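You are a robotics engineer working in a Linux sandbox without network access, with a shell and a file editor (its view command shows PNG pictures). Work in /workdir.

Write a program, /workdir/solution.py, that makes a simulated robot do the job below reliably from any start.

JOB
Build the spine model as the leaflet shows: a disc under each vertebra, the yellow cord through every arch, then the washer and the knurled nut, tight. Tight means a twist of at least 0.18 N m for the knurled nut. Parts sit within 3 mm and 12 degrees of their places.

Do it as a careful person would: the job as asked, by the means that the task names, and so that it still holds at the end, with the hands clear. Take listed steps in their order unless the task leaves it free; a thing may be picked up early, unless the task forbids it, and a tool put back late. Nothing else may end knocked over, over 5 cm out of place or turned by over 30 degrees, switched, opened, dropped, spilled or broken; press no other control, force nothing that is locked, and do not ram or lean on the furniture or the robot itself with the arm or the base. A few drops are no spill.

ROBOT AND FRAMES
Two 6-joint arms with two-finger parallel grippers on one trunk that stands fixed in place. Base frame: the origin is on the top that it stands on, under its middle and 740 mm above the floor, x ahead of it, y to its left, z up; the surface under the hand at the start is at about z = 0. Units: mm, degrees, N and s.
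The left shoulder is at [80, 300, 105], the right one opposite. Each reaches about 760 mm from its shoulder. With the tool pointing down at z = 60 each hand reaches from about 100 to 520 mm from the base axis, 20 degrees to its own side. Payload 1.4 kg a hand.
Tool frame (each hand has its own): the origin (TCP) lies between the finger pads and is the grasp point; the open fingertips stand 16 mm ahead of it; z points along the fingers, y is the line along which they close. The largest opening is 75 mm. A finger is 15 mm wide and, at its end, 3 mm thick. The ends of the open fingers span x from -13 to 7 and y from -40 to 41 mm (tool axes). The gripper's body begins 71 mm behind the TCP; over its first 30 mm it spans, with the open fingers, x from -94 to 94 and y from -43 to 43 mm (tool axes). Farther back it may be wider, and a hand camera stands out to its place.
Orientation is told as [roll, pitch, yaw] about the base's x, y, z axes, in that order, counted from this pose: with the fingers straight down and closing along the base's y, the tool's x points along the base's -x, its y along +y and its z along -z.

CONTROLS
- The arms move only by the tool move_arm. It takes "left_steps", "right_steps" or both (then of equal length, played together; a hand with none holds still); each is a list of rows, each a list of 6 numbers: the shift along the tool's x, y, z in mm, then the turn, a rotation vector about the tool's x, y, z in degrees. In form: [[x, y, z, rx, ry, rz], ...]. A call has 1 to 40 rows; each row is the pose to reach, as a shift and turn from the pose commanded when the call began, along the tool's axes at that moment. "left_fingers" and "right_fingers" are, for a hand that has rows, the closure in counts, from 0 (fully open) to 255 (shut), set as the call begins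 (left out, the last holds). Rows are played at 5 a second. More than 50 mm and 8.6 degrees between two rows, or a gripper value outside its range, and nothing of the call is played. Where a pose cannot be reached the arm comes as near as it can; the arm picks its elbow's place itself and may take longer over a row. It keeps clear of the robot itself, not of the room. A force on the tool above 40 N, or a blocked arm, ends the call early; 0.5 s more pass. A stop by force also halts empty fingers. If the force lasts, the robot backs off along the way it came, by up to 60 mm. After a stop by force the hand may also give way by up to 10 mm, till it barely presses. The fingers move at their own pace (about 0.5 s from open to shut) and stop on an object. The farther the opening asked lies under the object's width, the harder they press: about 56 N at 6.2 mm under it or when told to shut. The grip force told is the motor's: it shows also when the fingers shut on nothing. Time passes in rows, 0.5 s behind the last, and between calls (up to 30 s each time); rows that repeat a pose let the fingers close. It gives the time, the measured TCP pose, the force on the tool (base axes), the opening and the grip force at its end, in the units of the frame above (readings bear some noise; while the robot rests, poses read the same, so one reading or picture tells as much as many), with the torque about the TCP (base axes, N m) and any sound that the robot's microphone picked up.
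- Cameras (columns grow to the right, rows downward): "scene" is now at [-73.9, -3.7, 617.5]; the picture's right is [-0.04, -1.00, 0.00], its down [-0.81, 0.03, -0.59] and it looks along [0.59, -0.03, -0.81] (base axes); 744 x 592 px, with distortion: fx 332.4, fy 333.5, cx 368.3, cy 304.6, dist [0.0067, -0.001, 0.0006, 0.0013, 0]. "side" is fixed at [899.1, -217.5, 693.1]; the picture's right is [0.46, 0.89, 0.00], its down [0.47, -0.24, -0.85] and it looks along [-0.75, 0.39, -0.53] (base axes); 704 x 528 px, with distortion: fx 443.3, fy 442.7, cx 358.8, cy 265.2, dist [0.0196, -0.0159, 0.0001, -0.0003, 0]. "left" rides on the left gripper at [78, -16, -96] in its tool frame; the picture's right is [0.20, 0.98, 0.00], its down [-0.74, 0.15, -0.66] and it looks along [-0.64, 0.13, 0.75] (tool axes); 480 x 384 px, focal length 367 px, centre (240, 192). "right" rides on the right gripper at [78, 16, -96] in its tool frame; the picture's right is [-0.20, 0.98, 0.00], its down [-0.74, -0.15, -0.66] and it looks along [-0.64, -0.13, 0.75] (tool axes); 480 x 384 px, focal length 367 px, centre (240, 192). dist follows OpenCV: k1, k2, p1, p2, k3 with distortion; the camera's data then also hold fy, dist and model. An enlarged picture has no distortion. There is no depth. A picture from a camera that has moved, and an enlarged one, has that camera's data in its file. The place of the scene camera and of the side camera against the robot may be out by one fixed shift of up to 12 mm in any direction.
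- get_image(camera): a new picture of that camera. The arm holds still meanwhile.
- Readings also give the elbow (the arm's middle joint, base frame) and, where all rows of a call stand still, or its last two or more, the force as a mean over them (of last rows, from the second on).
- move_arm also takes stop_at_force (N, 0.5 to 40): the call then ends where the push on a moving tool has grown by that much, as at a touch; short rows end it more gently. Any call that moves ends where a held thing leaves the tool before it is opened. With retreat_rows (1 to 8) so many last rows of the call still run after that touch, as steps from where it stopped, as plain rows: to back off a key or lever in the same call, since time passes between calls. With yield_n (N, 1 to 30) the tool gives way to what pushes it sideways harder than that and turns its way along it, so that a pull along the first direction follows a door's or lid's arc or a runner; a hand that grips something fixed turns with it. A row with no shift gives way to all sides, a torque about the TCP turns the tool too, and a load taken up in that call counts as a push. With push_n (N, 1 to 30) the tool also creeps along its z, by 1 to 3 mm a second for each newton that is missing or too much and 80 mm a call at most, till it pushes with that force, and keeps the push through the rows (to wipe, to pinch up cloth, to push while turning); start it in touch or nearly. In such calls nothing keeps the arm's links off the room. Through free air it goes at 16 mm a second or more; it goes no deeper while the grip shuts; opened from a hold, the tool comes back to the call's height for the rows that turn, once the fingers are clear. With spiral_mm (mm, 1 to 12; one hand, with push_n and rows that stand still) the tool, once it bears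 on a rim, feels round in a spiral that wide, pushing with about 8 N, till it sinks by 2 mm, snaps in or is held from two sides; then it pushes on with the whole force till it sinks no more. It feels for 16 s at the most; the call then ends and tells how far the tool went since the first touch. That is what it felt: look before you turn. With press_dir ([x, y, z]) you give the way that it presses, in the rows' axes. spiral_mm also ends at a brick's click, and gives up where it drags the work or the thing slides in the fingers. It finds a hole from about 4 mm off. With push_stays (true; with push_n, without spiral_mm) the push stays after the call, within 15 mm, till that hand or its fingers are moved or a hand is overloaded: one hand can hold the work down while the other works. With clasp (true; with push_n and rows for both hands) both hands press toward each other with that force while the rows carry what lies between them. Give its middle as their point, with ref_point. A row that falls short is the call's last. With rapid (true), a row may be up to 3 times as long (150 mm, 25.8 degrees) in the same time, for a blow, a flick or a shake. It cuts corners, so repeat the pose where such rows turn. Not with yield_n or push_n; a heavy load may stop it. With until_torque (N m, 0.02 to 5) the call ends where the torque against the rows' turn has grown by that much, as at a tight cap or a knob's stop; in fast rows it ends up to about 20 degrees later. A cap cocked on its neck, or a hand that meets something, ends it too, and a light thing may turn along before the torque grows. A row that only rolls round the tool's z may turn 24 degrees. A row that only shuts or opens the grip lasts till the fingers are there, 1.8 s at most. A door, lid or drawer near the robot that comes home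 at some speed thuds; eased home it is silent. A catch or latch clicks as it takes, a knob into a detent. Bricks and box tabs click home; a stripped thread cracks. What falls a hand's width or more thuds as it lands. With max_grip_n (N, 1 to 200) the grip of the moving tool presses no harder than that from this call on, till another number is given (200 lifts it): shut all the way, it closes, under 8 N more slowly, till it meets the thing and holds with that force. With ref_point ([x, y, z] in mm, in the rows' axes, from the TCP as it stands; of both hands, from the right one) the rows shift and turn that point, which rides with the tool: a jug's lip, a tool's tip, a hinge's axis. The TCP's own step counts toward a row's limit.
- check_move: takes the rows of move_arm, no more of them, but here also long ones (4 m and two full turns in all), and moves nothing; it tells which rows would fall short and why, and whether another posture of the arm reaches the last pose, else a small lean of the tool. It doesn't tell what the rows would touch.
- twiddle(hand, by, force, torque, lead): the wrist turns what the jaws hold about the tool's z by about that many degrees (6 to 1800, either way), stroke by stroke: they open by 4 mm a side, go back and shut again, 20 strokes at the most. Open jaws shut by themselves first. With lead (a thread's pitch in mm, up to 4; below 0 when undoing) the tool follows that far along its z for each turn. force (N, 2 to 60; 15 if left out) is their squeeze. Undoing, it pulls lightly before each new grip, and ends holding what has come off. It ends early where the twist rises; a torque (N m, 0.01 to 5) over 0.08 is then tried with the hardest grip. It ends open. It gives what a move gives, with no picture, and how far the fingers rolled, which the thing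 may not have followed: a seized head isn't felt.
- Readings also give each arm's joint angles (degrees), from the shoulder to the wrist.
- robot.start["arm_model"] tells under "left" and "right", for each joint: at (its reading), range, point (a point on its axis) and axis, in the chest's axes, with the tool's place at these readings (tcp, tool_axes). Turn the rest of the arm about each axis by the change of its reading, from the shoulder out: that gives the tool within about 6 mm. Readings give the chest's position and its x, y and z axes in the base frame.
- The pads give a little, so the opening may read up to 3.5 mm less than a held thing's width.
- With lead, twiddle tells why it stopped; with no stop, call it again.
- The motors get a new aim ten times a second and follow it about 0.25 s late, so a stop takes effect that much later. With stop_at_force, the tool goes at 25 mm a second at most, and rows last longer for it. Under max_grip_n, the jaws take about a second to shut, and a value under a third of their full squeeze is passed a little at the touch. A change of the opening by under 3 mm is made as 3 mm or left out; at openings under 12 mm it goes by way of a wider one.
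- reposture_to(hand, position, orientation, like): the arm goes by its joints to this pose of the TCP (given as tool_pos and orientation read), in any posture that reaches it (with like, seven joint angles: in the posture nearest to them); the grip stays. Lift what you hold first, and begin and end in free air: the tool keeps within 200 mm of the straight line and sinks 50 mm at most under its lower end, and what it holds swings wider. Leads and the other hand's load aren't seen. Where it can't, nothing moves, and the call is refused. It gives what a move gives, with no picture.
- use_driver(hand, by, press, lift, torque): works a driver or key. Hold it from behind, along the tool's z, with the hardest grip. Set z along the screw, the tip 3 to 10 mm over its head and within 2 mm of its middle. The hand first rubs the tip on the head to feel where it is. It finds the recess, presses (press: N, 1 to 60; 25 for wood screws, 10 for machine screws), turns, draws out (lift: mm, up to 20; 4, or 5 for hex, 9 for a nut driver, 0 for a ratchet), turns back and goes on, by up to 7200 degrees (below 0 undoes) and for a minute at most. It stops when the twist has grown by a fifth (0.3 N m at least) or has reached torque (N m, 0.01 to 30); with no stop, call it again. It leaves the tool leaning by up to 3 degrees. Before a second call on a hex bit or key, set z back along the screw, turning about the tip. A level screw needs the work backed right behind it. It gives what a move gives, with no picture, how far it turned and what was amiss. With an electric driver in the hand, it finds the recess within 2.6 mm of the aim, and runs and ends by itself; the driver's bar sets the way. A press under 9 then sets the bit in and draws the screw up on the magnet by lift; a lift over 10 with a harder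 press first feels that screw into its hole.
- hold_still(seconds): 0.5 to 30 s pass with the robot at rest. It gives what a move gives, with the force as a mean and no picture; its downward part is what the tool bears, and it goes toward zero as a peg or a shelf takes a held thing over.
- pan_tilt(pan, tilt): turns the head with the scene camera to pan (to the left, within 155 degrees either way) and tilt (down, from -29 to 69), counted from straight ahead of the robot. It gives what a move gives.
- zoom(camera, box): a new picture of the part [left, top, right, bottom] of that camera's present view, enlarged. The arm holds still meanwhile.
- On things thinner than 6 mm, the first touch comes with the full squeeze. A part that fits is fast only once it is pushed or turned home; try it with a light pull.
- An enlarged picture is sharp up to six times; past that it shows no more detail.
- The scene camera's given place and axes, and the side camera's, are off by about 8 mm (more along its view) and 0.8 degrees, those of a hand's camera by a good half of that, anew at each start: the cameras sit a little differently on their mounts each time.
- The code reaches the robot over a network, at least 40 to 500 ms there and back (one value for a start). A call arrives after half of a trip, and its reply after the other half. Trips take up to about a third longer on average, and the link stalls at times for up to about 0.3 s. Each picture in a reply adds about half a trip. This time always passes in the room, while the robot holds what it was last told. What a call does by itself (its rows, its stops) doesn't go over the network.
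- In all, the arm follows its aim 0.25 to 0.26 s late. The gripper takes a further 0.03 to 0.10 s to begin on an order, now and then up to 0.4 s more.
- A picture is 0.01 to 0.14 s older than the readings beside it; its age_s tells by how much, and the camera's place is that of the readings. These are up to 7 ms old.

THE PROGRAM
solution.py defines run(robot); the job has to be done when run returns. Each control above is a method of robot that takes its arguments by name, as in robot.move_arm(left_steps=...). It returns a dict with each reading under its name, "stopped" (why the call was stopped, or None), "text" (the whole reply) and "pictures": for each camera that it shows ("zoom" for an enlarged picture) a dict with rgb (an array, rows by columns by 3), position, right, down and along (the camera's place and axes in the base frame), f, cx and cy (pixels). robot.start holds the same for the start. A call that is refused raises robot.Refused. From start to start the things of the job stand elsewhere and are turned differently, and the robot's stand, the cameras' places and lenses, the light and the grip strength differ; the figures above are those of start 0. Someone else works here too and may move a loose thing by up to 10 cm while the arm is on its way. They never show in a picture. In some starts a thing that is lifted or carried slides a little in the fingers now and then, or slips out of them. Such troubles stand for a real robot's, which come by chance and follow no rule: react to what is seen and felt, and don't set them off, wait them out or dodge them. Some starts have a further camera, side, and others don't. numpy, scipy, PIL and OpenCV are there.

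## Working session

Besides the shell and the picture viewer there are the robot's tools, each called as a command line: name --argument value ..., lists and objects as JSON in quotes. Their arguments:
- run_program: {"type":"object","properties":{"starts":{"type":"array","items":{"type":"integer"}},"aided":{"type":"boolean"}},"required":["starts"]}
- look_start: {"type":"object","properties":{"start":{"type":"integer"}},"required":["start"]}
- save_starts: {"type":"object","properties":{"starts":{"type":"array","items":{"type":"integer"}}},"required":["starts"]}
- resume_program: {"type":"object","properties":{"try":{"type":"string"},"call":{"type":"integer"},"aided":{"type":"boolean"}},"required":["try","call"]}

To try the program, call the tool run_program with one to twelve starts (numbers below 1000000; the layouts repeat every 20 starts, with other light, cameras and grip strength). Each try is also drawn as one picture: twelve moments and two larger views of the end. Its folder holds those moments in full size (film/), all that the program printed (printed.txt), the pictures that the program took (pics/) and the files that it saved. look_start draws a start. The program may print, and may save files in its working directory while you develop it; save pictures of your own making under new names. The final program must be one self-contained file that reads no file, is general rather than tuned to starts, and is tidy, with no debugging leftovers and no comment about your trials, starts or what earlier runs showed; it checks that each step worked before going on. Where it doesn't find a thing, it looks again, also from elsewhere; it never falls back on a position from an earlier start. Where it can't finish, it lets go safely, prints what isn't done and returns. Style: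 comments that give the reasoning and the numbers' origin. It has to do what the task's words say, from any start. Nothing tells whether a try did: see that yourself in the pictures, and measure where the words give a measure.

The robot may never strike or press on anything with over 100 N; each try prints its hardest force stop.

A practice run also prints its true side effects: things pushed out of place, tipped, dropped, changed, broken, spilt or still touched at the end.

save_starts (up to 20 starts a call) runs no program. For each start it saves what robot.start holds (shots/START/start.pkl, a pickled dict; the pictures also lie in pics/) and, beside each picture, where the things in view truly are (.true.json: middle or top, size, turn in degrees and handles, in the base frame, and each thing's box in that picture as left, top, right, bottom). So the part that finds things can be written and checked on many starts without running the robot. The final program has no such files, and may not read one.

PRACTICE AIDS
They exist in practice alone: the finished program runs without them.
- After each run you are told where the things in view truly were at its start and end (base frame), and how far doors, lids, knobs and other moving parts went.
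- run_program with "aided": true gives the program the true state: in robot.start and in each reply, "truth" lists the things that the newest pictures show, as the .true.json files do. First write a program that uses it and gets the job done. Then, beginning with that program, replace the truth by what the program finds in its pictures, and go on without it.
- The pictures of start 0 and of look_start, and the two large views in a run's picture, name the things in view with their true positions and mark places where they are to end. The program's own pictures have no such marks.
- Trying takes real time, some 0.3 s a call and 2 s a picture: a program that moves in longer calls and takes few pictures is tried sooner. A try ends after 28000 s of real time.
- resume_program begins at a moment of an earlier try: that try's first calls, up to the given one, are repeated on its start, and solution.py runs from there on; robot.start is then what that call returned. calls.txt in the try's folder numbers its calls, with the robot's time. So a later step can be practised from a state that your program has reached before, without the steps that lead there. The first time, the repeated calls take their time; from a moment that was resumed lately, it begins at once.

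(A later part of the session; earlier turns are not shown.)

```bash
cd /workdir && for s in 109 25; do echo == $s; grep -v -E ' cal |found|checkpoint' runs/041_start$s/out.txt | cut -c1-200; done; echo; for d in runs/041_*; do echo $d $(grep -c gripped $d/out.txt) $(grep -c CARRIED $d/out.txt); grep -B3 TROUBLE $d/out.txt | grep -v checkpoint| cut -c1-160; done
```

```text
== 109
[2 4s] trim left [ 0.99 -1.39 91.21 65.39 90.3   1.21] [ 1. -1.  1. -1.  1.  1.] [ 0.31 -0.59  0.12 -0.44  0.66  0.2 ] [ 0.11 -0.19 -0.28  0.26  0.16 -0.2 ]
[3 7s] trim left [-54.54 -33.14 104.55  62.91  90.17  -0.17] [-1. -1.  1. -1. -1. -1.] [-0.58 -0.13 -0.05 -0.06 -0.56 -0.34] [-0.45  0.46 -0.18  0.38 -0.16  0.19]
[5 11s] trim right [ 1.25 -1.6  91.09 65.56 90.42  1.52] [ 1. -1.  1. -1.  1.  1.] [ 0.14 -0.51 -0.01 -0.23  0.59 -0.05] [-0.06 -0.11 -0.41  0.47  0.09 -0.45]
[6 14s] trim right [-54.63 -32.73 104.23  63.62  90.29  -0.46] [-1. -1.  1. -1. -1. -1.] [-0.62 -0.46  0.13 -0.54 -0.73 -0.23] [-0.38  0.05  0.14 -0.31 -0.29  0.45]
[13 14s] mat 0.71 [333.96   3.69  10.01] 3.70 [ 175.23   -2.64  -10.      0.   -305.      0.  ]
[14 14s] base 0.71 [317.73   2.88  15.98] cord [0.65 0.25 0.47 0.37]
[15 32s] trim left [ 57.39 -23.15 105.73  68.31  93.86   6.31] [1. 1. 1. 1. 1. 1.] [ 0.13  0.05  0.79  0.22  0.2  -0.07] [ 0.03 -0.61  0.84 -0.95 -0.42 -0.32]
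[23 39s] trim left [ 30.52 -18.38 104.22  71.75  69.19 -40.54] [-1.  1. -1.  1. -1. -1.] [-0.43  0.34 -0.93  0.99 -0.65 -0.74] [ 0.13  0.28 -0.91  0.77  0.16 -0.21]
[24 39s] no vantage 2
[25 44s] trim left [ 38.11   1.91 102.08  72.19  93.31  47.38] [ 1.  1. -1. -1.  1.  1.] [ 0.56  0.28 -0.33 -0.2   0.69  0.86] [ 0.37 -0.05  0.59 -0.04  0.43  1.01]
[27 49s] trim left [ 27.9    3.47 100.54  76.28  90.15 -71.54] [-1.  1. -1.  1. -1. -1.] [-0.3   0.55 -0.88  0.94 -0.55 -0.64] [-0.1   0.27 -0.54 -0.02 -0.16 -0.66]
[29 53s] trim left [ 36.03 -30.53 130.15  50.92  93.08   4.85] [ 1. -1.  1. -1.  1.  1.] [ 0.04 -0.6   0.61 -0.58  0.29  0.42] [-0.45 -0.51  0.45 -0.37 -0.3  -0.01]
[30 53s] no vantage 6
[31 56s] trim left [ 29.54  -8.86  94.7   64.77  54.29 -46.29] [-1.  1. -1.  1. -1. -1.] [-0.19  0.66 -1.04  0.7  -0.7  -0.32] [ 0.33  0.39 -0.37 -0.07 -0.01  0.32]
[33 59s] trim left [ 52.32 -21.18 106.42  49.81  90.94   1.67] [ 1. -1.  1. -1.  1.  1.] [ 0.69 -0.52  0.48 -0.6   0.98  0.54] [ 0.51 -0.07  0.02  0.01  0.7  -0.03]
[35 62s] trim left [ 73.74  -4.7   90.64  66.01 127.29  48.47] [ 1.  1. -1.  1.  1.  1.] [ 0.11  0.34 -0.51  0.37  0.36  0.22] [-0.58 -0.28  0.52 -0.34 -0.61 -0.32]
[37 67s] trim left [-54.71 -32.79 104.78  62.58  89.97  -0.09] [-1. -1.  1. -1. -1. -1.] [-0.68 -0.55  0.34 -0.06 -0.71 -0.48] [-0.28  0.11 -0.41  0.71  0.04  0.11]
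[38 72s] trim right [ 57.49 -23.1  106.19  67.46  93.5    5.77] [1. 1. 1. 1. 1. 1.] [-0.16  0.33  0.32  0.21  0.22 -0.05] [-0.17 -0.04  0.19 -0.53 -0.29 -0.21]
[46 80s] trim right [ 31.95 -16.1  100.04  72.87  69.71 -38.94] [-1.  1. -1.  1. -1. -1.] [-0.47  0.75 -0.82  0.76 -0.82 -1.05] [ 0.24  0.42 -0.43  0.55  0.08 -0.69]
[48 83s] trim right [ 72.5    2.83  73.93  80.11 120.92  49.46] [ 1.  1. -1.  1.  1.  1.] [ 0.08  0.24 -0.44  0.82  0.33  0.28] [ 0.15 -0.5   0.37  0.07  0.08  0.77]
[50 87s] trim right [35.6   6.97 95.87 73.76 93.6  46.21] [-1.  1.  1. -1.  1.  1.] [ 0.1   0.31  0.74 -0.75  0.59  0.24] [ 0.48  0.07  0.3  -0.43  0.   -0.24]
[52 92s] trim right [ 29.09   8.4   94.5   77.16  89.89 -71.15] [-1.  1. -1.  1. -1. -1.] [-0.21  0.71 -0.99  0.81 -0.66 -0.77] [-0.3   0.4  -0.63  0.18  0.11 -0.06]
[54 97s] trim right [ 33.04 -24.29 137.55  36.79  91.44   2.2 ] [ 1. -1.  1. -1.  1.  1.] [-0.07 -0.57  0.39 -0.32  0.41  0.31] [-0.14 -0.4   0.07  0.31  0.01  0.3 ]
[56 100s] trim right [ 15.23 -32.29 131.47  44.67  67.72 -27.17] [-1.  1. -1.  1. -1. -1.] [-0.48  0.48 -0.73  0.55 -0.93 -0.94] [-0.21 -0.07  0.22 -0.41 -0.27 -0.31]
[58 104s] trim right [ 30.59  -7.04  92.64  64.58  54.21 -45.54] [ 1.  1. -1.  1. -1. -1.] [ 0.24  0.52 -1.23  0.97 -0.51 -0.62] [ 0.38  0.04 -0.49  0.41  0.42  0.32]
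[60 106s] trim right [ 53.04 -19.8  104.09  50.63  91.44   1.74] [ 1. -1.  1. -1.  1.  1.] [ 0.04 -0.39  0.39 -0.55  0.59  0.09] [-0.19  0.17  0.33 -0.39 -0.07 -0.38]
[62 109s] trim right [ 72.41  -3.92  88.49  66.04 125.93  46.39] [ 1.  1. -1.  1.  1.  1.] [ 0.26  0.44 -0.17  0.66  0.9   0.82] [ 0.22 -0.15  0.89 -0.1   0.31  0.73]
[64 114s] trim right [-55.27 -32.51 104.73  63.51  90.23  -0.26] [-1. -1.  1. -1. -1. -1.] [ 0.01 -0.63  0.67 -0.8  -0.53  0.04] [ 0.27 -0.16 -0.36 -0.2  -0.23  0.25]
[64 114s] rod [311.99  17.39   9.98] cord [ 29.79   4.15 216.16] 7.93
[65 114s] mat 0.72 [339.51  19.24  10.01] 7.30 [ 173.19   -0.59  -10.     -0.   -303.      0.  ]
[65 114s] fetch washer left 2.11 [443.68 109.41   9.84] az -30.00 above 16.56
[67 126s] trim left [ 24.94   1.19 125.19   9.35  86.24  -3.5 ] [ 1.  1.  1. -1. -1. -1.] [ 0.03  0.24  0.82 -0.99 -0.47 -0.5 ] [ 0.08 -0.18  0.48 -0.92  0.24 -0.01]
[68 126s] look washer 0.79 [446.78 106.17   8.53] [ 3.1  -3.24 -1.31] 0.14 0.00
[69 127s] trim left [ 25.39   6.71 125.46   2.4   87.03  -2.92] [ 1.  1. -1. -1.  1.  1.] [ 0.19  0.58 -0.73 -0.49  0.52  0.16] [ 0.16  0.34 -0.33  0.49 -0.08 -0.12]
[70 129s] trim left [ 25.48  10.35 124.7   -0.03  87.04  -3.02] [ 1.    1.   -1.   -1.    0.93 -0.01] [ 0.35  0.48 -0.49 -0.64  0.46 -0.03] [ 0.17 -0.07  0.24 -0.11 -0.02  0.05]
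[71 130s] arrived [1.45 1.03 3.38]
[73 134s] gripped 23.10 26.00 26.10 [ 3.47 -1.55  1.06]
[74 135s] trim left [ 25.04   1.9  126.71   5.75  86.66  -3.41] [-1.   -1.    0.85  1.   -1.   -1.  ] [-0.05 -0.72  0.45 -0.16 -0.26 -0.27] [ 0.34 -0.27 -0.33 -0.55  0.22  0.23]
[75 140s] trim left [46.64 -6.52 77.83 53.17 85.14 -2.99] [ 1. -1. -1.  1. -1.  1.] [ 0.4  -0.32 -1.42  0.98  0.13  0.16] [-0.02  0.39 -0.9   1.14  0.39 -0.13]
[76 141s] trim left [47.26 -2.16 76.42 59.05 87.14 -3.52] [ 1.  1. -1.  1.  1. -1.] [ 0.24  0.69 -1.12  0.68  0.33 -0.38] [-0.16 -0.07  0.28 -0.28 -0.64 -0.02]
[76 141s] CARRIED 23.10
[77 146s] trim left [ 24.74 -36.07 151.22  20.71  89.64  -0.22] [ 1.  1.  1. -1.  1.  1.] [ 0.18  0.6  -0.13 -0.51  0.71  0.4 ] [-0.38 -0.09 -0.48 -0.29  0.36  0.24]
[78 147s] trim left [ 24.24 -27.19 149.26  12.88  90.29   0.11] [-1.  1. -1. -1.  1.  1.] [-0.38  0.22 -1.03 -0.49  0.42  0.3 ] [ 0.12 -0.38  0.4   0.02 -0.28 -0.09]
[79 149s] trim left [ 24.24 -25.21 152.92   4.12  90.29   0.13] [ 1.    1.    1.   -1.   -1.   -0.88] [ 0.08  0.96  1.37  0.62 -0.5  -0.55] [ 0.12  0.71  1.33  1.12 -0.28 -0.12]
[82 154s] trim left [ 24.38 -36.7  151.42  15.74  89.69  -0.53] [ 1.   -1.   -1.    1.   -0.14 -1.  ] [ 0.22 -0.3  -0.71  0.45  0.37  0.02] [ 0.01 -0.14 -0.71 -0.97  0.36  0.29]
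[82 154s] stage washer left [340.18 174.03  10.  ] 5.93 -> [346.39 201.59  10.01] -18.95 grip [ 0.25 -0.43 -0.87] 60.00
[84 158s] trim left [ 16.61  -9.18 126.54  38.33  72.17 -33.03] [-1.  1. -1.  1. -1. -1.] [-0.32  0.23 -0.57  0.64 -0.34 -0.51] [ 0.   -0.63  0.13  0.18  0.12 -0.53]
[85 158s] TROUBLE the washer is not where it was
[86 163s] trim left [-55.11 -33.6  104.58  63.45  89.76  -0.72] [-1. -1. -1.  1.  1.  1.] [-0.2   0.24 -0.78  0.48  0.73  0.75] [ 0.12  0.92 -0.21 -0.16  0.25  0.73]
[92 163s] base 0.84 [-0.03  0.01 -0.  ] 0.00
[93 169s] trim left [-54.96 -32.52 104.61  63.43  90.4    0.32] [ 1.  1. -1. -1.  1.  1.] [ 0.1   0.75 -1.   -0.3   0.34  0.44] [-0.03 -0.16 -0.23 -0.14 -0.39 -0.3 ]
[99 169s] base 0.84 [-0.05  0.   -0.  ] 0.00
[100 177s] trim left [ 30.51  23.64  66.61  71.64  80.78 -26.14] [ 1.  1. -1.  1. -1. -1.] [ 0.15  1.42 -2.01  1.14 -0.43 -0.55] [ 0.05  0.67 -1.06  0.67 -0.01 -0.35]
[102 183s] trim right [ 32.72  14.48  86.    48.26  72.13 -27.25] [ 1.  1. -1. -1. -1. -1.] [-0.13  1.13 -0.7  -0.51 -0.83 -0.7 ] [-0.54  0.8  -0.28  0.3  -0.31 -0.74]
[104 186s] trim left [ 33.34   6.78  84.31  84.17  88.3  -21.41] [ 1.  1. -1. -1. -1.  1.] [-0.07  0.78 -0.7  -0.44 -0.86 -0.07] [-0.22 -0.64  1.31 -0.57 -0.16 -0.38]
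[106 189s] trim right [ 29.21  -1.47  96.69  68.03  80.55 -26.94] [-1. -1.  1.  1.  1.  1.] [-0.39 -0.84  0.83  0.27  0.52  0.16] [-0.1  -0.77  0.3  -0.5   0.03 -0.2 ]
[108 192s] trim left [ 70.26  -1.42  94.83  83.49  87.59 -21.18] [ 1. -1.  1. -1. -1.  1.] [ 0.21 -0.89  0.58 -0.53 -0.01 -0.19] [ 0.27 -1.15 -0.22 -0.2   0.58 -0.13]
[110 199s] trim left [-54.09 -32.64 104.1   63.39  91.35  -0.05] [-1. -1.  1. -1.  1.  1.] [-1.01 -0.91  0.86 -0.62 -0.57 -0.13] [-0.89 -0.04  0.28 -0.09 -1.35  0.06]
[111 202s] trim right [ 58.12 -21.02 111.76  71.44  79.15 -29.63] [ 1. -1.  1.  1. -1. -1.] [ 0.04 -0.33  0.48  0.48  0.13  0.23] [ 0.18  0.51 -0.35  0.21  0.95  0.96]
[113 206s] trim left [ -2.15  -6.34 100.84  67.31  79.71 -28.37] [ 1.  1. -1.  1. -1. -1.] [ 0.63  0.68 -0.91  0.68 -0.5  -0.24] [ 1.08  0.8  -0.32  0.11  0.62  0.49]
[115 210s] trim right [  8.31  13.31  80.35  68.62  81.62 -25.34] [-1.  1. -1. -1.  1.  1.] [ 0.03  0.29 -0.5  -0.39  0.39 -0.27] [ 0.33 -0.72  0.4   0.21 -0.83 -1.13]
[117 213s] trim right [  2.   -31.27 117.36  76.15  79.97 -29.45] [-1. -1.  1.  1. -1. -1.] [-1.26 -0.16  0.1   1.13 -0.84 -1.53] [-1.29  0.65 -0.6   0.54 -0.37 -0.87]
[118 213s] TROUBLE no washer is to be seen
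[119 217s] trim left [-54.8  -32.73 104.59  63.45  89.48  -0.33] [-1. -1.  1. -1.  1.  1.] [-0.35 -0.31  0.53 -0.73  0.33  0.47] [-0.18  0.05 -0.21 -0.16  0.52  0.35]
[120 221s] trim right [-56.31 -32.75 103.7   64.03  89.64  -1.78] [-1. -1. -1. -1.  1.  1.] [ 0.06 -0.1  -0.19 -0.82  0.56  0.9 ] [ 1.31  0.07  0.67 -0.72  0.36  1.77]
[126 221s] base 0.84 [-0.03  0.02 -0.  ] 0.00
[127 225s] trim left [-54.95 -32.72 104.07  63.26  89.99   0.11] [-1.   -0.01 -1.   -1.    1.    1.  ] [-0.38  0.23 -0.7  -0.69  0.35  0.36] [-0.03  0.04  0.31  0.04  0.02 -0.1 ]
[128 226s] trim right [-55.63 -32.21 103.97  63.48  89.76   0.08] [ 1.   0.4  1.  -1.   1.   1. ] [ 0.87  0.04  0.94 -0.99  0.8   0.79] [ 0.62 -0.46  0.4  -0.18  0.24 -0.09]
[134 226s] base 0.84 [-0.03  0.01 -0.  ] 0.00
[135 234s] trim left [ 30.66  24.64  65.02  72.45  80.99 -26.13] [ 1.  1. -1.  1. -1. -1.] [ 0.42  0.37 -0.17  0.48 -0.42 -0.48] [-0.1  -0.33  0.53 -0.14 -0.21 -0.36]
[137 240s] trim left [-54.9  -32.83 104.92  62.95  89.95  -0.19] [-1. -1.  1. -1.  1.  1.] [-0.52 -0.36  0.49 -0.44  0.27  0.37] [-0.08  0.15 -0.54  0.35  0.05  0.2 ]
[138 245s] trim right [ 33.12  15.46  86.26  48.34  71.89 -27.53] [ 1.  1. -1. -1. -1. -1.] [-0.07  0.59 -0.58 -0.73 -0.55 -0.51] [-0.94 -0.18 -0.54  0.22 -0.07 -0.45]
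[140 250s] trim left [ 33.02   6.07  85.7   83.81  87.84 -21.75] [ 1.  1. -1.  1. -1. -1.] [ 0.46  0.52 -0.6   0.46 -0.1  -0.4 ] [ 0.09  0.07 -0.09 -0.21  0.3  -0.03]
[142 253s] trim right [ 28.88  -1.99  97.27  67.07  80.69 -26.95] [-1. -1.  1.  1.  1.  1.] [-0.13 -0.45  0.21  1.19  0.59  0.34] [ 0.23 -0.25 -0.28  0.47 -0.11 -0.19]
[144 256s] trim left [ 70.43  -2.32  94.85  82.84  87.95 -21.02] [ 1. -1.  1. -1.  1.  1.] [ 0.57 -0.57  0.21 -0.11  0.65  0.07] [ 0.1  -0.25 -0.24  0.45  0.22 -0.29]
[146 263s] trim left [-54.54 -32.96 104.34  63.64  90.77  -0.08] [-1. -1.  1. -1.  1.  1.] [-0.83 -0.29  0.25 -0.46 -0.12  0.17] [-0.44  0.28  0.04 -0.34 -0.77  0.1 ]
[147 266s] trim right [ 58.66 -20.7  111.68  71.79  79.38 -29.76] [ 1. -1.  1.  1. -1. -1.] [-0.34 -0.26 -0.05  1.04  0.14  0.53] [-0.35  0.19 -0.27 -0.14  0.72  1.09]
[149 270s] trim left [ -1.1   -5.27 100.01  67.73  80.34 -27.93] [ 1.  1. -1.  1. -1. -1.] [ 0.34  0.39 -0.15  0.08 -0.65 -0.37] [ 0.02 -0.27  0.5  -0.31  0.    0.05]
[150 270s] shift washer left 7.00 5.05 [ 0.  0. -1.] -110.00
[152 278s] trim left [ 34.52  12.59 101.72  65.48  89.21 -75.35] [ 1.  1.  1. -1.  1. -1.] [ 0.34  0.7   0.09 -0.25  0.68 -0.49] [ 0.01  0.3  -0.42  0.32  0.79 -0.12]
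[153 278s] TROUBLE the washer is not where it was
[153 278s] LOST the washer is not where it was
[155 285s] trim left [-55.7  -32.56 104.43  63.39  90.25  -0.46] [-1. -1.  1. -1.  1.  1.] [-0.09 -0.28  0.05 -0.36  0.43  0.57] [ 0.72 -0.12 -0.05 -0.1  -0.25  0.48]
[156 290s] trim right [-55.15 -32.86 103.88  63.74  90.74   0.91] [-1. -1. -1. -1.  1.  1.] [-0.25 -0.08 -0.4  -1.06  0.32  0.25] [ 0.14  0.18  0.49 -0.43 -0.73 -0.92]
[156 290s] cpu 41.61 wall 367.95
== 25
[2 4s] trim left [ 0.93 -1.17 90.54 65.86 90.47  0.97] [ 1. -1.  1. -1.  1.  1.] [ 0.28 -0.75  0.66 -0.84  0.45  0.34] [ 0.08 -0.35  0.26 -0.14 -0.05 -0.06]
[3 7s] trim left [-54.28 -32.88 104.57  62.95  89.89  -0.41] [-1. -1.  1. -1. -1. -1.] [-0.85 -0.54  0.45 -0.47 -0.41 -0.02] [-0.7   0.2  -0.21  0.37  0.12  0.42]
[5 11s] trim right [ 0.88 -1.73 91.3  65.56 90.38  1.02] [ 1.   -1.    1.   -1.    1.    0.96] [ 0.32 -0.51  0.2  -0.52  0.54  0.27] [ 0.12 -0.11 -0.2   0.18  0.04 -0.11]
[6 15s] trim right [-55.49 -32.86 104.2   63.29  89.63  -0.28] [-1. -1.  1. -1. -1. -1.] [ 0.37 -0.33  0.38 -0.51 -0.09 -0.12] [0.5  0.18 0.18 0.02 0.38 0.28]
[13 15s] mat 0.64 [301.32   1.25   9.96] -0.30 [ 175.55  -58.44  -10.      0.   -317.      0.  ]
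[14 15s] base 0.83 [285.71   8.74  15.94] cord [0.82 0.23 0.6  0.14]
[15 34s] trim left [ 61.04 -28.28 108.74  70.54  94.1    6.97] [1. 1. 1. 1. 1. 1.] [ 0.46 -0.12  0.75  0.32  0.34  0.41] [ 0.64 -0.46  0.3  -0.6  -0.15 -0.11]
[23 43s] trim left [ 30.57 -21.8  102.93  77.38  68.23 -43.34] [-1.  1. -1.  1. -1. -1.] [-0.19  0.17 -0.69  0.92 -0.52 -0.56] [ 0.27  0.29 -0.53  0.59 -0.02 -0.48]
[24 43s] no vantage 2
[25 48s] trim left [ 41.78  -1.65 103.68  74.86  93.81  51.21] [ 1.  1.  1. -1.  1.  1.] [ 0.21  0.52  0.54 -0.78  0.43  0.28] [-0.35  0.36  0.08 -0.44  0.1   0.1 ]
[27 53s] trim left [ 30.76   0.15 101.54  78.42  89.91 -69.09] [-1.  1. -1.  1. -1. -1.] [-0.19  0.38 -0.35  0.46 -0.37 -0.43] [ 0.21 -0.14  0.29 -0.25  0.09  0.06]
[29 57s] trim left [ 40.75 -34.73 130.53  54.6   95.58   9.14] [ 1. -1.  1. -1.  1.  1.] [ 0.28 -0.33  0.46 -0.65  0.22  0.46] [-0.05  0.03 -0.25  0.27 -0.26  0.15]
[30 57s] no vantage 6
[31 61s] trim left [ 29.98 -12.98  96.28  69.34  52.95 -49.26] [-1.  1. -1.  1. -1. -1.] [-0.3   0.63 -0.81  0.71 -0.68 -0.6 ] [-0.08  0.24 -0.34  0.13 -0.19 -0.23]
[33 64s] trim left [ 56.54 -26.6  107.65  54.34  91.71   1.88] [ 1. -1.  1. -1.  1.  1.] [ 0.06 -0.55  0.61 -0.93  0.26  0.31] [-0.19 -0.32  0.31 -0.33  0.13 -0.04]
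[35 68s] trim left [ 79.62  -9.42  93.04  70.38 127.95  51.79] [ 1.  1. -1.  1.  1.  1.] [ 0.08  0.57 -0.68  0.53  0.46  0.29] [ 0.02  0.09 -0.02 -0.02  0.2  -0.02]
[37 73s] trim left [-54.9  -32.95 104.67  63.    90.2   -0.16] [-1. -1.  1. -1. -1. -1.] [-0.45 -0.23  0.3  -0.62 -0.65 -0.47] [-0.08  0.27 -0.3   0.31 -0.19  0.16]
[38 78s] trim right [ 62.86 -25.9  108.13  68.34  93.78   6.45] [1. 1. 1. 1. 1. 1.] [0.14 0.39 0.08 0.82 0.42 0.24] [-0.43 -0.09 -0.3  -0.   -0.26 -0.35]
[46 87s] trim right [ 38.5  -19.15 104.19  72.21  70.81 -38.  ] [-1.  1. -1.  1. -1. -1.] [-0.29  0.16 -0.53  0.57 -0.71 -0.44] [-0.37 -0.23  0.1  -0.25 -0.45 -0.19]
[47 87s] no vantage 2
[48 92s] trim right [ 40.84   0.75 105.    70.27  93.63  50.63] [ 1.  1.  1. -1.  1.  1.] [0.42 0.18 0.13 0.08 0.48 0.7 ] [0.41 0.01 0.04 0.8  0.27 0.51]
[50 98s] trim right [ 33.45  -0.29 105.7   75.01  89.96 -66.27] [-1. -1.  1.  1. -1. -1.] [-0.21 -0.57  0.23  0.62 -0.49 -0.6 ] [-0.18 -0.02  0.1  -0.5   0.05 -0.46]
[52 102s] trim right [ 42.44 -32.27 131.38  51.28  96.34  10.83] [ 1. -1.  1. -1.  1.  1.] [ 0.15 -0.15  0.31 -0.52  0.28  0.26] [-0.16  0.42  0.08 -0.32 -0.23 -0.16]
[53 102s] no vantage 6
[54 106s] trim right [ 36.07  -9.52  95.78  64.09  55.04 -44.91] [-1.  1. -1.  1. -1. -1.] [-0.34  0.37 -0.75  0.43 -0.71 -0.37] [-0.05 -0.14 -0.39 -0.05 -0.11  0.3 ]
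[56 109s] trim right [ 57.98 -20.85 106.07  49.99  91.72   1.97] [ 1. -1.  1. -1.  1.  1.] [ 0.11 -0.5   0.35 -0.62  0.33  0.26] [-0.01 -0.3   0.19 -0.09  0.11 -0.14]
[58 112s] trim right [ 77.04  -6.21  92.02  64.72 126.28  46.69] [ 1.  1. -1.  1.  1.  1.] [ 0.14  0.69 -0.82  0.77  0.27  0.66] [ 0.03  0.45 -0.15  0.38 -0.06  0.41]
[60 118s] trim right [-54.52 -32.85 104.28  63.31  90.25   0.82] [-1. -1.  1. -1. -1. -1.] [-0.8  -0.11  0.37 -0.44 -0.96 -0.92] [-0.47  0.17  0.09 -0.01 -0.25 -0.81]
[60 118s] rod [275.33  10.66   9.92] cord [ 30.54   1.23 216.62] 2.31
[61 118s] mat 0.74 [301.52  11.25   9.96] 2.30 [ 177.67  -69.71  -10.      0.   -332.      0.  ]
[61 118s] fetch washer left 2.23 [413.71  91.12   9.73] az -40.00 above 16.56
[63 130s] trim left [ 26.65  -1.93 128.75   9.27  80.4   -9.6 ] [ 1.  1.  1. -1. -1. -1.] [ 0.08  0.32  0.41 -0.59 -0.41 -0.37] [ 0.04 -0.43  0.11  0.02  0.23  0.1 ]
[64 130s] look washer 0.79 [415.79  89.41   9.04] [ 2.08 -1.71 -0.69] 0.15 0.00
[65 132s] trim left [ 27.23   3.29 129.17   3.52  81.34  -8.85] [ 1.    1.    0.75 -1.    1.    1.  ] [ 0.27  0.37  0.02 -0.72  0.44  0.46] [ 0.19  0.05 -0.23 -0.12 -0.09 -0.01]
[66 133s] trim left [ 27.73   6.38 128.73   0.27  81.48  -8.54] [ 1.  1. -1. -1.  1.  1.] [ 0.25  0.63 -0.6  -0.89  0.43  0.36] [ 0.    0.27  0.19 -0.19 -0.01 -0.1 ]
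[67 134s] arrived [0.47 0.32 0.65]
[69 137s] gripped 11.50 26.00 0.10 [ 1.19 -1.01 -1.  ]
[71 141s] trim left [ 26.6   -2.   128.34   8.76  80.7   -9.53] [-1. -1. -1.  1. -1. -1.] [-0.02  0.04 -0.51  0.82 -0.27 -0.17] [0.27 0.26 0.1  0.29 0.16 0.27]
[71 141s] TROUBLE the fingers did not close on the washer
[72 145s] trim left [-55.68 -32.05 104.13  63.32  88.93  -0.03] [-1. -1. -1.  1.  1.  1.] [ 0.68 -0.59 -0.27  0.82  1.6   0.56] [ 0.7  -0.63  0.24 -0.01  1.09  0.04]
[73 146s] trim right [-54.98 -32.13 104.04  63.34  89.82   0.52] [-1.  1.  1. -1. -1. -1.] [-0.8   0.25  0.69 -0.55 -0.77 -1.43] [-0.01 -0.55  0.33 -0.04  0.18 -0.51]
[79 146s] base 0.74 [0.08 0.   0.  ] -0.00
[79 146s] fetch washer left 2.07 [426.67  83.35  10.  ] az -20.00 above 16.56
[81 157s] trim left [ 35.13  -0.22 125.76   8.98 101.5   10.36] [ 1.  1.  1. -1.  1.  1.] [ 0.37  1.39  0.33 -0.29  0.37  0.65] [-0.51  1.26 -0.37  0.54 -1.22  0.09]
[82 157s] look washer 0.79 [427.75  81.12   9.06] [ 1.08 -2.23 -0.94] -0.50 0.00
[83 160s] trim left [ 34.56   6.28 125.53   4.01  99.51   9.7 ] [-1.  1. -1. -1. -1. -1.] [-0.16  1.57 -0.54 -0.42 -0.39 -0.08] [-0.47  0.18 -0.05 -0.13  0.05 -0.01]
[84 161s] trim left [ 33.75   9.49 125.5    0.94  99.2    9.29] [-1.  1. -1. -1. -1. -1.] [-0.14  1.71 -0.68 -0.59 -0.26  0.08] [ 0.01  0.16 -0.14 -0.18  0.13  0.17]
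[85 162s] arrived [-0.31 -0.84 -0.06]
[87 166s] gripped 23.20 26.00 22.10 [ 1.15 -1.21 -0.27]
[89 169s] TROUBLE the left arm stopped: stopped in row 6 (left hand): the held thing left the tool; the commanded pose is now the measured one
[91 176s] trim left [-54.87 -31.55 104.33  63.71  90.2    0.48] [-1. -1. -1.  1. -1. -1.] [-0.25 -0.45 -0.62  0.51 -0.47 -0.42] [-0.11 -1.12  0.04 -0.39 -0.19 -0.47]
[92 177s] trim right [-54.98 -33.12 104.12  63.38  90.74   0.24] [-1. -1.  1. -1.  1. -1.] [-0.9   0.03  0.86 -0.65 -0.5  -1.54] [-0.01  0.44  0.25 -0.08 -0.73 -0.23]
[98 177s] base 0.74 [0.07 0.02 0.  ] -0.00
[98 177s] fetch washer right 0.78 [408.29  90.59  10.  ] az 90.00 above 16.56
[100 189s] trim right [ 36.58  31.52  82.27  34.3   55.63 -43.44] [ 1.  1. -1. -1. -1. -1.] [ 1.14 -0.26  1.66 -1.59 -0.85 -0.3 ] [ 1.31 -0.66  2.07 -1.06  0.45  1.18]
[101 189s] look washer 0.71 [409.93  87.6   11.51] [ 1.63 -2.99  1.51] 1.83 0.00
[102 191s] trim right [ 38.64  34.22  83.61  31.6   55.4  -43.73] [ 1.  1.  1. -1. -1. -1.] [ 1.01 -0.07  2.55 -1.97 -0.79 -0.08] [-0.13  0.18 -0.07 -0.39  0.06  0.23]
[103 193s] trim right [ 39.11  36.24  84.04  29.08  55.4  -42.58] [ 1.  1.  1. -1.  1.  1.] [ 1.25 -0.11  2.41 -2.44  0.48  0.71] [ 0.22 -0.01 -0.15 -0.53  0.48 -0.08]
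[104 194s] arrived [0.29 1.18 0.53]
[106 199s] gripped 0.00 26.00 23.80 [ 1.28  2.57 -0.3 ]
[108 202s] trim right [ 37.16  33.35  81.82  35.99  55.41 -44.56] [-1. -1. -1.  1. -1. -1.] [ 0.32 -2.09  2.18 -1.02 -1.21 -0.48] [-0.01 -1.63  0.62 -0.19 -0.64 -0.37]
[108 202s] TROUBLE the fingers did not close on the washer
[108 202s] LOST the fingers did not close on the washer
[109 204s] trim left [-54.87 -32.69 104.33  63.25  90.2    0.06] [-1.   -1.   -0.29 -1.   -1.   -1.  ] [-0.36 -0.43 -0.28 -0.71 -0.67 -0.47] [-0.11  0.01  0.03  0.07 -0.19 -0.06]
[110 210s] trim right [-53.13 -34.58 106.03  62.09  91.17   2.13] [-1. -1.  1.  1.  1.  1.] [-1.54 -0.15  1.14  0.19 -1.2  -1.64] [-1.86  1.91 -1.66  1.21 -1.17 -2.12]
[110 210s] cpu 26.60 wall 244.85

runs/041_start102 10 9
[141 282s] arrived [-3.82  0.54 -0.35]
[143 287s] gripped 0.40 26.00 0.00 [1.12 0.6  0.24]
[145 291s] trim left [ -7.83  -5.09 129.    28.43  53.43 -47.52] [-1. -1. -1.  1. -1. -1.] [-0.27 -0.79 -0.43  0.3  -0.59 -0.56] [-0.06 -0.59  0.46 -0.64  0.08 
[145 291s] TROUBLE the fingers did not close on the washer
runs/041_start109 1 1
[82 154s] stage washer left [340.18 174.03  10.  ] 5.93 -> [346.39 201.59  10.01] -18.95 grip [ 0.25 -0.43 -0.87] 60.00
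[84 158s] trim left [ 16.61  -9.18 126.54  38.33  72.17 -33.03] [-1.  1. -1.  1. -1. -1.] [-0.32  0.23 -0.57  0.64 -0.34 -0.51] [ 0.   -0.63  0.13  0.18  0.12 -
[85 158s] TROUBLE the washer is not where it was
--
[113 206s] trim left [ -2.15  -6.34 100.84  67.31  79.71 -28.37] [ 1.  1. -1.  1. -1. -1.] [ 0.63  0.68 -0.91  0.68 -0.5  -0.24] [ 1.08  0.8  -0.32  0.11  0.62 
[115 210s] trim right [  8.31  13.31  80.35  68.62  81.62 -25.34] [-1.  1. -1. -1.  1.  1.] [ 0.03  0.29 -0.5  -0.39  0.39 -0.27] [ 0.33 -0.72  0.4   0.21 -0.83
[117 213s] trim right [  2.   -31.27 117.36  76.15  79.97 -29.45] [-1. -1.  1.  1. -1. -1.] [-1.26 -0.16  0.1   1.13 -0.84 -1.53] [-1.29  0.65 -0.6   0.54 -0.37
[118 213s] TROUBLE no washer is to be seen
--
[150 270s] found washer 0.55 [344.87 157.4   10.  ] 0.00 0.00
[150 270s] shift washer left 7.00 5.05 [ 0.  0. -1.] -110.00
[152 278s] trim left [ 34.52  12.59 101.72  65.48  89.21 -75.35] [ 1.  1.  1. -1.  1. -1.] [ 0.34  0.7   0.09 -0.25  0.68 -0.49] [ 0.01  0.3  -0.42  0.32  0.79 
[153 278s] TROUBLE the washer is not where it was
runs/041_start110 10 9
[74 124s] trim left [  8.47  29.55  97.55  14.28  75.71 -17.04] [ 1.  1. -1. -1.  1.  1.] [ 0.51  1.01 -0.75 -0.73  0.63  0.43] [ 0.1   0.32 -0.49 -0.07  0.05  
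[75 125s] arrived [-0.93  0.06  0.01]
[77 129s] gripped 23.10 26.00 26.50 [ 0.65 -1.85 -0.72]
[79 131s] TROUBLE the left arm stopped: stopped in row 4 (left hand): the held thing left the tool; the commanded pose is now the measured one
runs/041_start114 11 9
[74 155s] trim left [  9.62  20.68 109.97  15.93 114.81  32.12] [-1.    1.    0.36 -1.   -1.   -1.  ] [-0.4   0.52  0.16 -1.   -0.64 -0.66] [ 0.03  0.12 -0.19 -
[75 156s] arrived [ 0.16 -0.56  0.78]
[77 160s] gripped 25.10 26.00 21.00 [ 0.8   0.14 -0.84]
[79 163s] TROUBLE the left arm stopped: stopped in row 5 (left hand): the held thing left the tool; the commanded pose is now the measured one
--
[127 260s] arrived [-0.59  0.27 -0.67]
[129 265s] gripped 0.00 26.00 44.30 [ 1.19 -0.82 -1.83]
[131 269s] trim left [ 33.8  -22.59 141.63  27.63 122.14  38.99] [ 1. -1. -1.  1.  1.  1.] [ 0.19 -0.57 -0.56  0.35  0.43  0.48] [ 0.04  0.14  0.1  -0.2   0.06 
[131 269s] TROUBLE the fingers did not close on the washer
runs/041_start116 11 9
[75 121s] arrived [ 1.05 -0.07  0.68]
[77 125s] gripped 0.00 26.00 43.10 [ 2.07 -0.26 -0.9 ]
[79 128s] trim left [  1.68  35.81  79.14  36.46  60.46 -40.31] [-1. -1. -1.  1. -1. -1.] [-0.36 -1.37 -0.35  0.47 -0.62 -0.4 ] [-0.36 -1.   -0.01 -0.43  0.2   
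[79 128s] TROUBLE the fingers did not close on the washer
runs/041_start117 9 9
[63 120s] fetch washer left 2.37 [429.85 153.34   9.82] az -30.00 above 16.56
[65 132s] trim left [ 17.82  -5.94 132.25   9.35  81.41  -8.3 ] [ 1.  1.  1. -1. -1. -1.] [ 0.3   0.52  0.36 -0.52 -0.62 -0.64] [ 0.24  0.56 -0.5  -0.11  0.17 -
[66 132s] TROUBLE the washer is not where it was
runs/041_start25 3 0
[67 134s] arrived [0.47 0.32 0.65]
[69 137s] gripped 11.50 26.00 0.10 [ 1.19 -1.01 -1.  ]
[71 141s] trim left [ 26.6   -2.   128.34   8.76  80.7   -9.53] [-1. -1. -1.  1. -1. -1.] [-0.02  0.04 -0.51  0.82 -0.27 -0.17] [0.27 0.26 0.1  0.29 0.16 0.27]
[71 141s] TROUBLE the fingers did not close on the washer
--
[84 161s] trim left [ 33.75   9.49 125.5    0.94  99.2    9.29] [-1.  1. -1. -1. -1. -1.] [-0.14  1.71 -0.68 -0.59 -0.26  0.08] [ 0.01  0.16 -0.14 -0.18  0.13  
[85 162s] arrived [-0.31 -0.84 -0.06]
[87 166s] gripped 23.20 26.00 22.10 [ 1.15 -1.21 -0.27]
[89 169s] TROUBLE the left arm stopped: stopped in row 6 (left hand): the held thing left the tool; the commanded pose is now the measured one
--
[104 194s] arrived [0.29 1.18 0.53]
[106 199s] gripped 0.00 26.00 23.80 [ 1.28  2.57 -0.3 ]
[108 202s] trim right [ 37.16  33.35  81.82  35.99  55.41 -44.56] [-1. -1. -1.  1. -1. -1.] [ 0.32 -2.09  2.18 -1.02 -1.21 -0.48] [-0.01 -1.63  0.62 -0.19 -0.64
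[108 202s] TROUBLE the fingers did not close on the washer
runs/041_start3 10 9
[154 297s] arrived [ 1.39 -0.7   1.27]
[156 301s] gripped 0.00 26.00 19.00 [ 6.58 -5.83  2.37]
[158 305s] trim left [  9.32 -36.47 149.02  34.98  56.53 -41.14] [-1. -1. -1.  1. -1. -1.] [-0.19  0.13 -1.02  0.57 -0.3  -0.38] [-0.2   0.73 -0.6   0.26  0.03 
[158 305s] TROUBLE the fingers did not close on the washer
runs/041_start30 9 9
runs/041_start65 9 9
```

```bash
cd /workdir && for d in runs/03[2-7]_*; do n=$(grep -c ' fetch ' $d/out.txt); [ $n -gt 5 ] && awk -v d=$d '/ fetch | stage | shift /{k++; last=$0} /not where it was/{print d, k, substr(last,1,70), "|", $0}' $d/out.txt; done; ls -d runs/03[2-7]_* | wc -l; grep -v -E ' cal |found|checkpoint|trim' runs/041_start116/out.txt | head -30 | cut -c1-200
```

```text
runs/032_start1 5 [240 434s] fetch disc right 2.70 [ 372.64 -201.24   10.04] az 40.00 ab | [272 474s] TROUBLE the rod is not where it was
runs/032_start1 6 [301 538s] fetch disc right 2.91 [ 404.37 -228.62   10.04] az 20.00 ab | [304 542s] TROUBLE the disc is not where it was
runs/032_start5 15 [525 999s] fetch disc left 3.03 [392.94 265.69   9.09] az -10.00 above | [568 1072s] TROUBLE the rod is not where it was
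runs/032_start5 16 [580 1093s] fetch disc left 3.66 [274.08 373.98   0.  ] az 40.00 above | [607 1138s] TROUBLE the rod is not where it was
runs/032_start5 17 [622 1172s] fetch disc left 3.53 [296.86 176.18  10.  ] az -60.00 abov | [637 1201s] TROUBLE the rod is not where it was
runs/032_start5 18 [672 1274s] fetch disc left 3.64 [293.12 219.37   9.96] az -100.00 abo | [687 1305s] TROUBLE the rod is not where it was
runs/032_start5 18 [672 1274s] fetch disc left 3.64 [293.12 219.37   9.96] az -100.00 abo | [700 1336s] TROUBLE the rod is not where it was
runs/032_start5 18 [672 1274s] fetch disc left 3.64 [293.12 219.37   9.96] az -100.00 abo | [700 1336s] GAVE UP the rod is not where it was
runs/033_start22 13 [586 835s] shift nut left 14.00 | [589 841s] TROUBLE the nut is not where it was
runs/033_start22 14 [597 852s] shift nut left 14.00 | [601 864s] TROUBLE the nut is not where it was
runs/033_start22 14 [597 852s] shift nut left 14.00 | [601 864s] GAVE UP the nut is not where it was
runs/033_start25 19 [589 1033s] stage washer right [ 364.02 -274.54    3.99] 2.14 -> [ 371 | [593 1044s] TROUBLE the washer is not where it was
runs/033_start25 20 [612 1074s] shift nut left 14.00 | [615 1081s] TROUBLE the nut is not where it was
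runs/033_start25 21 [632 1106s] stage washer right [ 370.33 -280.61    3.19] 2.10 -> [ 371 | [636 1116s] TROUBLE the washer is not where it was
runs/033_start25 22 [654 1144s] shift washer right 7.00 | [657 1153s] TROUBLE the washer is not where it was
runs/033_start25 23 [674 1178s] stage washer right [ 442.81 -295.      3.17] 0.14 -> [ 431 | [678 1189s] TROUBLE the washer is not where it was
runs/033_start25 24 [695 1217s] stage washer right [ 368.55 -277.66    3.99] 1.61 -> [ 371 | [699 1227s] TROUBLE the washer is not where it was
runs/033_start25 24 [695 1217s] stage washer right [ 368.55 -277.66    3.99] 1.61 -> [ 371 | [699 1227s] GAVE UP the washer is not where it was
runs/033_start29 1 [69 125s] fetch disc right 3.84 [ 262.75 -226.51   10.04] az -20.00 ab | [72 139s] TROUBLE the disc is not where it was
runs/033_start34 35 [801 1414s] shift washer left 14.00 | [804 1425s] TROUBLE the washer is not where it was
runs/033_start36 6 [281 481s] fetch green vertebra left 0.93 [ 276.51 -161.16   10.19] az | [285 492s] TROUBLE the green vertebra is not where it was
runs/033_start36 7 [293 502s] fetch green vertebra right 3.09 [ 248.19 -150.88   10.  ] a | [306 539s] TROUBLE the rod is not where it was
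runs/034_start42 1 [69 124s] fetch disc right 3.93 [ 247.76 -220.77   10.02] az -20.00 ab | [72 137s] TROUBLE the disc is not where it was
runs/034_start52 4 [160 287s] fetch blue vertebra left 2.42 [385.07 177.78   9.98] az -10 | [163 292s] TROUBLE the blue vertebra is not where it was
runs/034_start55 4 [151 269s] fetch blue vertebra left 1.60 [385.37 142.19   9.93] az -10 | [154 274s] TROUBLE the blue vertebra is not where it was
runs/034_start55 5 [163 285s] fetch blue vertebra left 1.57 [384.74 141.73  10.  ] az -10 | [167 296s] TROUBLE the blue vertebra is not where it was
runs/034_start55 6 [175 304s] fetch blue vertebra left 1.57 [384.75 141.75  10.  ] az -10 | [179 315s] TROUBLE the blue vertebra is not where it was
runs/034_start55 7 [187 322s] fetch blue vertebra left 1.57 [384.74 141.75  10.  ] az -10 | [191 334s] TROUBLE the blue vertebra is not where it was
runs/034_start55 9 [232 410s] fetch disc left 2.60 [411.45 223.24  10.77] az 10.00 above  | [235 415s] TROUBLE the disc is not where it was
runs/034_start58 3 [110 191s] fetch purple vertebra left 1.55 [ 230.87 -130.87   10.06] a | [114 203s] TROUBLE the purple vertebra is not where it was
runs/034_start58 4 [123 214s] fetch purple vertebra left 1.56 [ 229.47 -130.15   10.  ] a | [126 226s] TROUBLE the purple vertebra is not where it was
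runs/034_start58 5 [135 237s] fetch purple vertebra left 1.56 [ 229.48 -130.14   10.  ] a | [138 248s] TROUBLE the purple vertebra is not where it was
runs/034_start58 6 [146 259s] fetch purple vertebra left 1.56 [ 229.55 -130.09   10.  ] a | [149 271s] TROUBLE the purple vertebra is not where it was
runs/034_start58 7 [157 282s] fetch purple vertebra left 1.56 [ 229.54 -130.09   10.  ] a | [160 293s] TROUBLE the purple vertebra is not where it was
runs/034_start58 8 [168 303s] fetch purple vertebra left 1.56 [ 229.49 -130.13   10.  ] a | [171 314s] TROUBLE the purple vertebra is not where it was
runs/034_start58 9 [178 324s] fetch purple vertebra left 1.56 [ 229.52 -130.08   10.  ] a | [181 334s] TROUBLE the purple vertebra is not where it was
runs/034_start58 10 [189 345s] fetch purple vertebra left 1.56 [ 229.54 -130.07   10.  ] a | [192 356s] TROUBLE the purple vertebra is not where it was
runs/034_start58 10 [189 345s] fetch purple vertebra left 1.56 [ 229.54 -130.07   10.  ] a | [192 356s] GAVE UP the purple vertebra is not where it was
runs/035_start60 7 [218 431s] fetch green vertebra right 3.42 [222.34 -71.56  10.18] az 2 | [221 436s] TROUBLE the green vertebra is not where it was
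runs/036_start83 6 [204 374s] fetch green vertebra left 1.10 [ 232.03 -144.17   10.06] az | [208 385s] TROUBLE the green vertebra is not where it was
runs/036_start91 6 [208 382s] stage green vertebra left [ 235.48 -165.49    9.98] 178.50  | [212 396s] TROUBLE the green vertebra is not where it was
runs/036_start93 5 [185 356s] fetch disc left 2.81 [365.74 301.44   6.39] az 50.00 above  | [188 363s] TROUBLE the disc is not where it was
runs/036_start94 13 [393 664s] fetch nut left -0.75 [487.23  11.71  10.41] az -120.00 abov | [396 670s] TROUBLE the nut is not where it was
runs/037_start100 11 [325 664s] fetch disc left -2.63 [527.41 330.17  -0.45] az -30.00 abov | [328 671s] TROUBLE the disc is not where it was
runs/037_start104 1 [65 128s] fetch disc right 3.71 [ 256.5  -228.91   10.01] az -40.00 ab | [68 141s] TROUBLE the disc is not where it was
runs/037_start109 8 [268 502s] stage orange vertebra left [246.61 251.95  10.01] 90.00 ->  | [271 509s] TROUBLE the orange vertebra is not where it was
runs/037_start118 13 [392 774s] fetch nut left 0.98 [485.83  44.59   9.89] az -80.00 above  | [395 780s] TROUBLE the nut is not where it was
runs/037_start118 14 [403 791s] fetch nut left 0.79 [484.81  44.28  10.  ] az -100.00 above | [407 805s] TROUBLE the nut is not where it was
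60
[13 13s] mat 0.74 [374.14 -10.62  10.06] -5.00 [ 179.83   -2.42  -10.      0.   -291.      0.  ]
[14 13s] base 0.64 [359.93 -13.75  16.04] cord [0.7  0.18 0.35 0.36]
[68 106s] rod [350.02 -22.99  10.01] cord [ 30.59  -1.91 215.95] -3.57
[69 106s] mat 0.78 [375.12 -25.22  10.06] -2.70 [ 178.9    -0.59  -10.     -0.   -289.      0.  ]
[69 106s] fetch washer left -0.34 [583.05 208.57  -2.48] az -50.00 above 16.97
[72 118s] look washer 0.69 [584.52 208.58  -2.79] [ 1.47  0.01 -0.31] 0.35 0.00
[75 121s] arrived [ 1.05 -0.07  0.68]
[77 125s] gripped 0.00 26.00 43.10 [ 2.07 -0.26 -0.9 ]
[79 128s] TROUBLE the fingers did not close on the washer
[87 134s] base 0.82 [0.08 0.01 0.  ] -0.00
[87 134s] shift washer left 7.00 8.99 [-0.71  0.   -0.71] -50.00
[90 144s] look washer 0.65 [596.55 196.1   -4.57] [ 6.46 -1.42 -4.57] 0.23 0.00
[93 148s] arrived [-0.67  1.02  0.7 ]
[95 151s] gripped 24.80 26.00 22.10 [ 2.99 -0.29  0.66]
[102 163s] fetch washer left 2.81 [384.31 139.83  10.  ] az -50.00 above 16.56
[105 166s] look washer 0.74 [383.35 141.31   8.17] [-0.96  1.48 -1.83] 0.01 0.00
[108 169s] arrived [ 0.88 -0.47  0.87]
[110 173s] gripped 23.40 26.00 22.20 [ 3.09 -3.51  0.42]
[113 180s] CARRIED 23.40
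[119 192s] fetch washer left 2.86 [351.86  95.74  10.06] az -50.00 above 16.56
[122 194s] look washer 0.70 [345.38  99.5    9.46] [-6.48  3.75 -0.6 ] -0.40 0.00
[125 198s] arrived [-0.44  0.76  0.24]
[127 201s] gripped 23.00 26.00 21.80 [ 2.14 -1.33 -0.16]
[130 210s] CARRIED 23.00
[136 222s] fetch washer left 2.81 [383.64 139.4   10.  ] az -50.00 above 16.56
[139 224s] look washer 0.74 [384.18 140.43   8.11] [ 0.54  1.03 -1.89] -0.03 0.00
[142 228s] arrived [-1.08  1.69  0.37]
[144 232s] gripped 23.10 26.00 21.10 [3.37 0.18 0.17]
[147 239s] CARRIED 23.10
[153 251s] fetch washer left 2.86 [351.29  94.83  10.06] az -50.00 above 16.56
```

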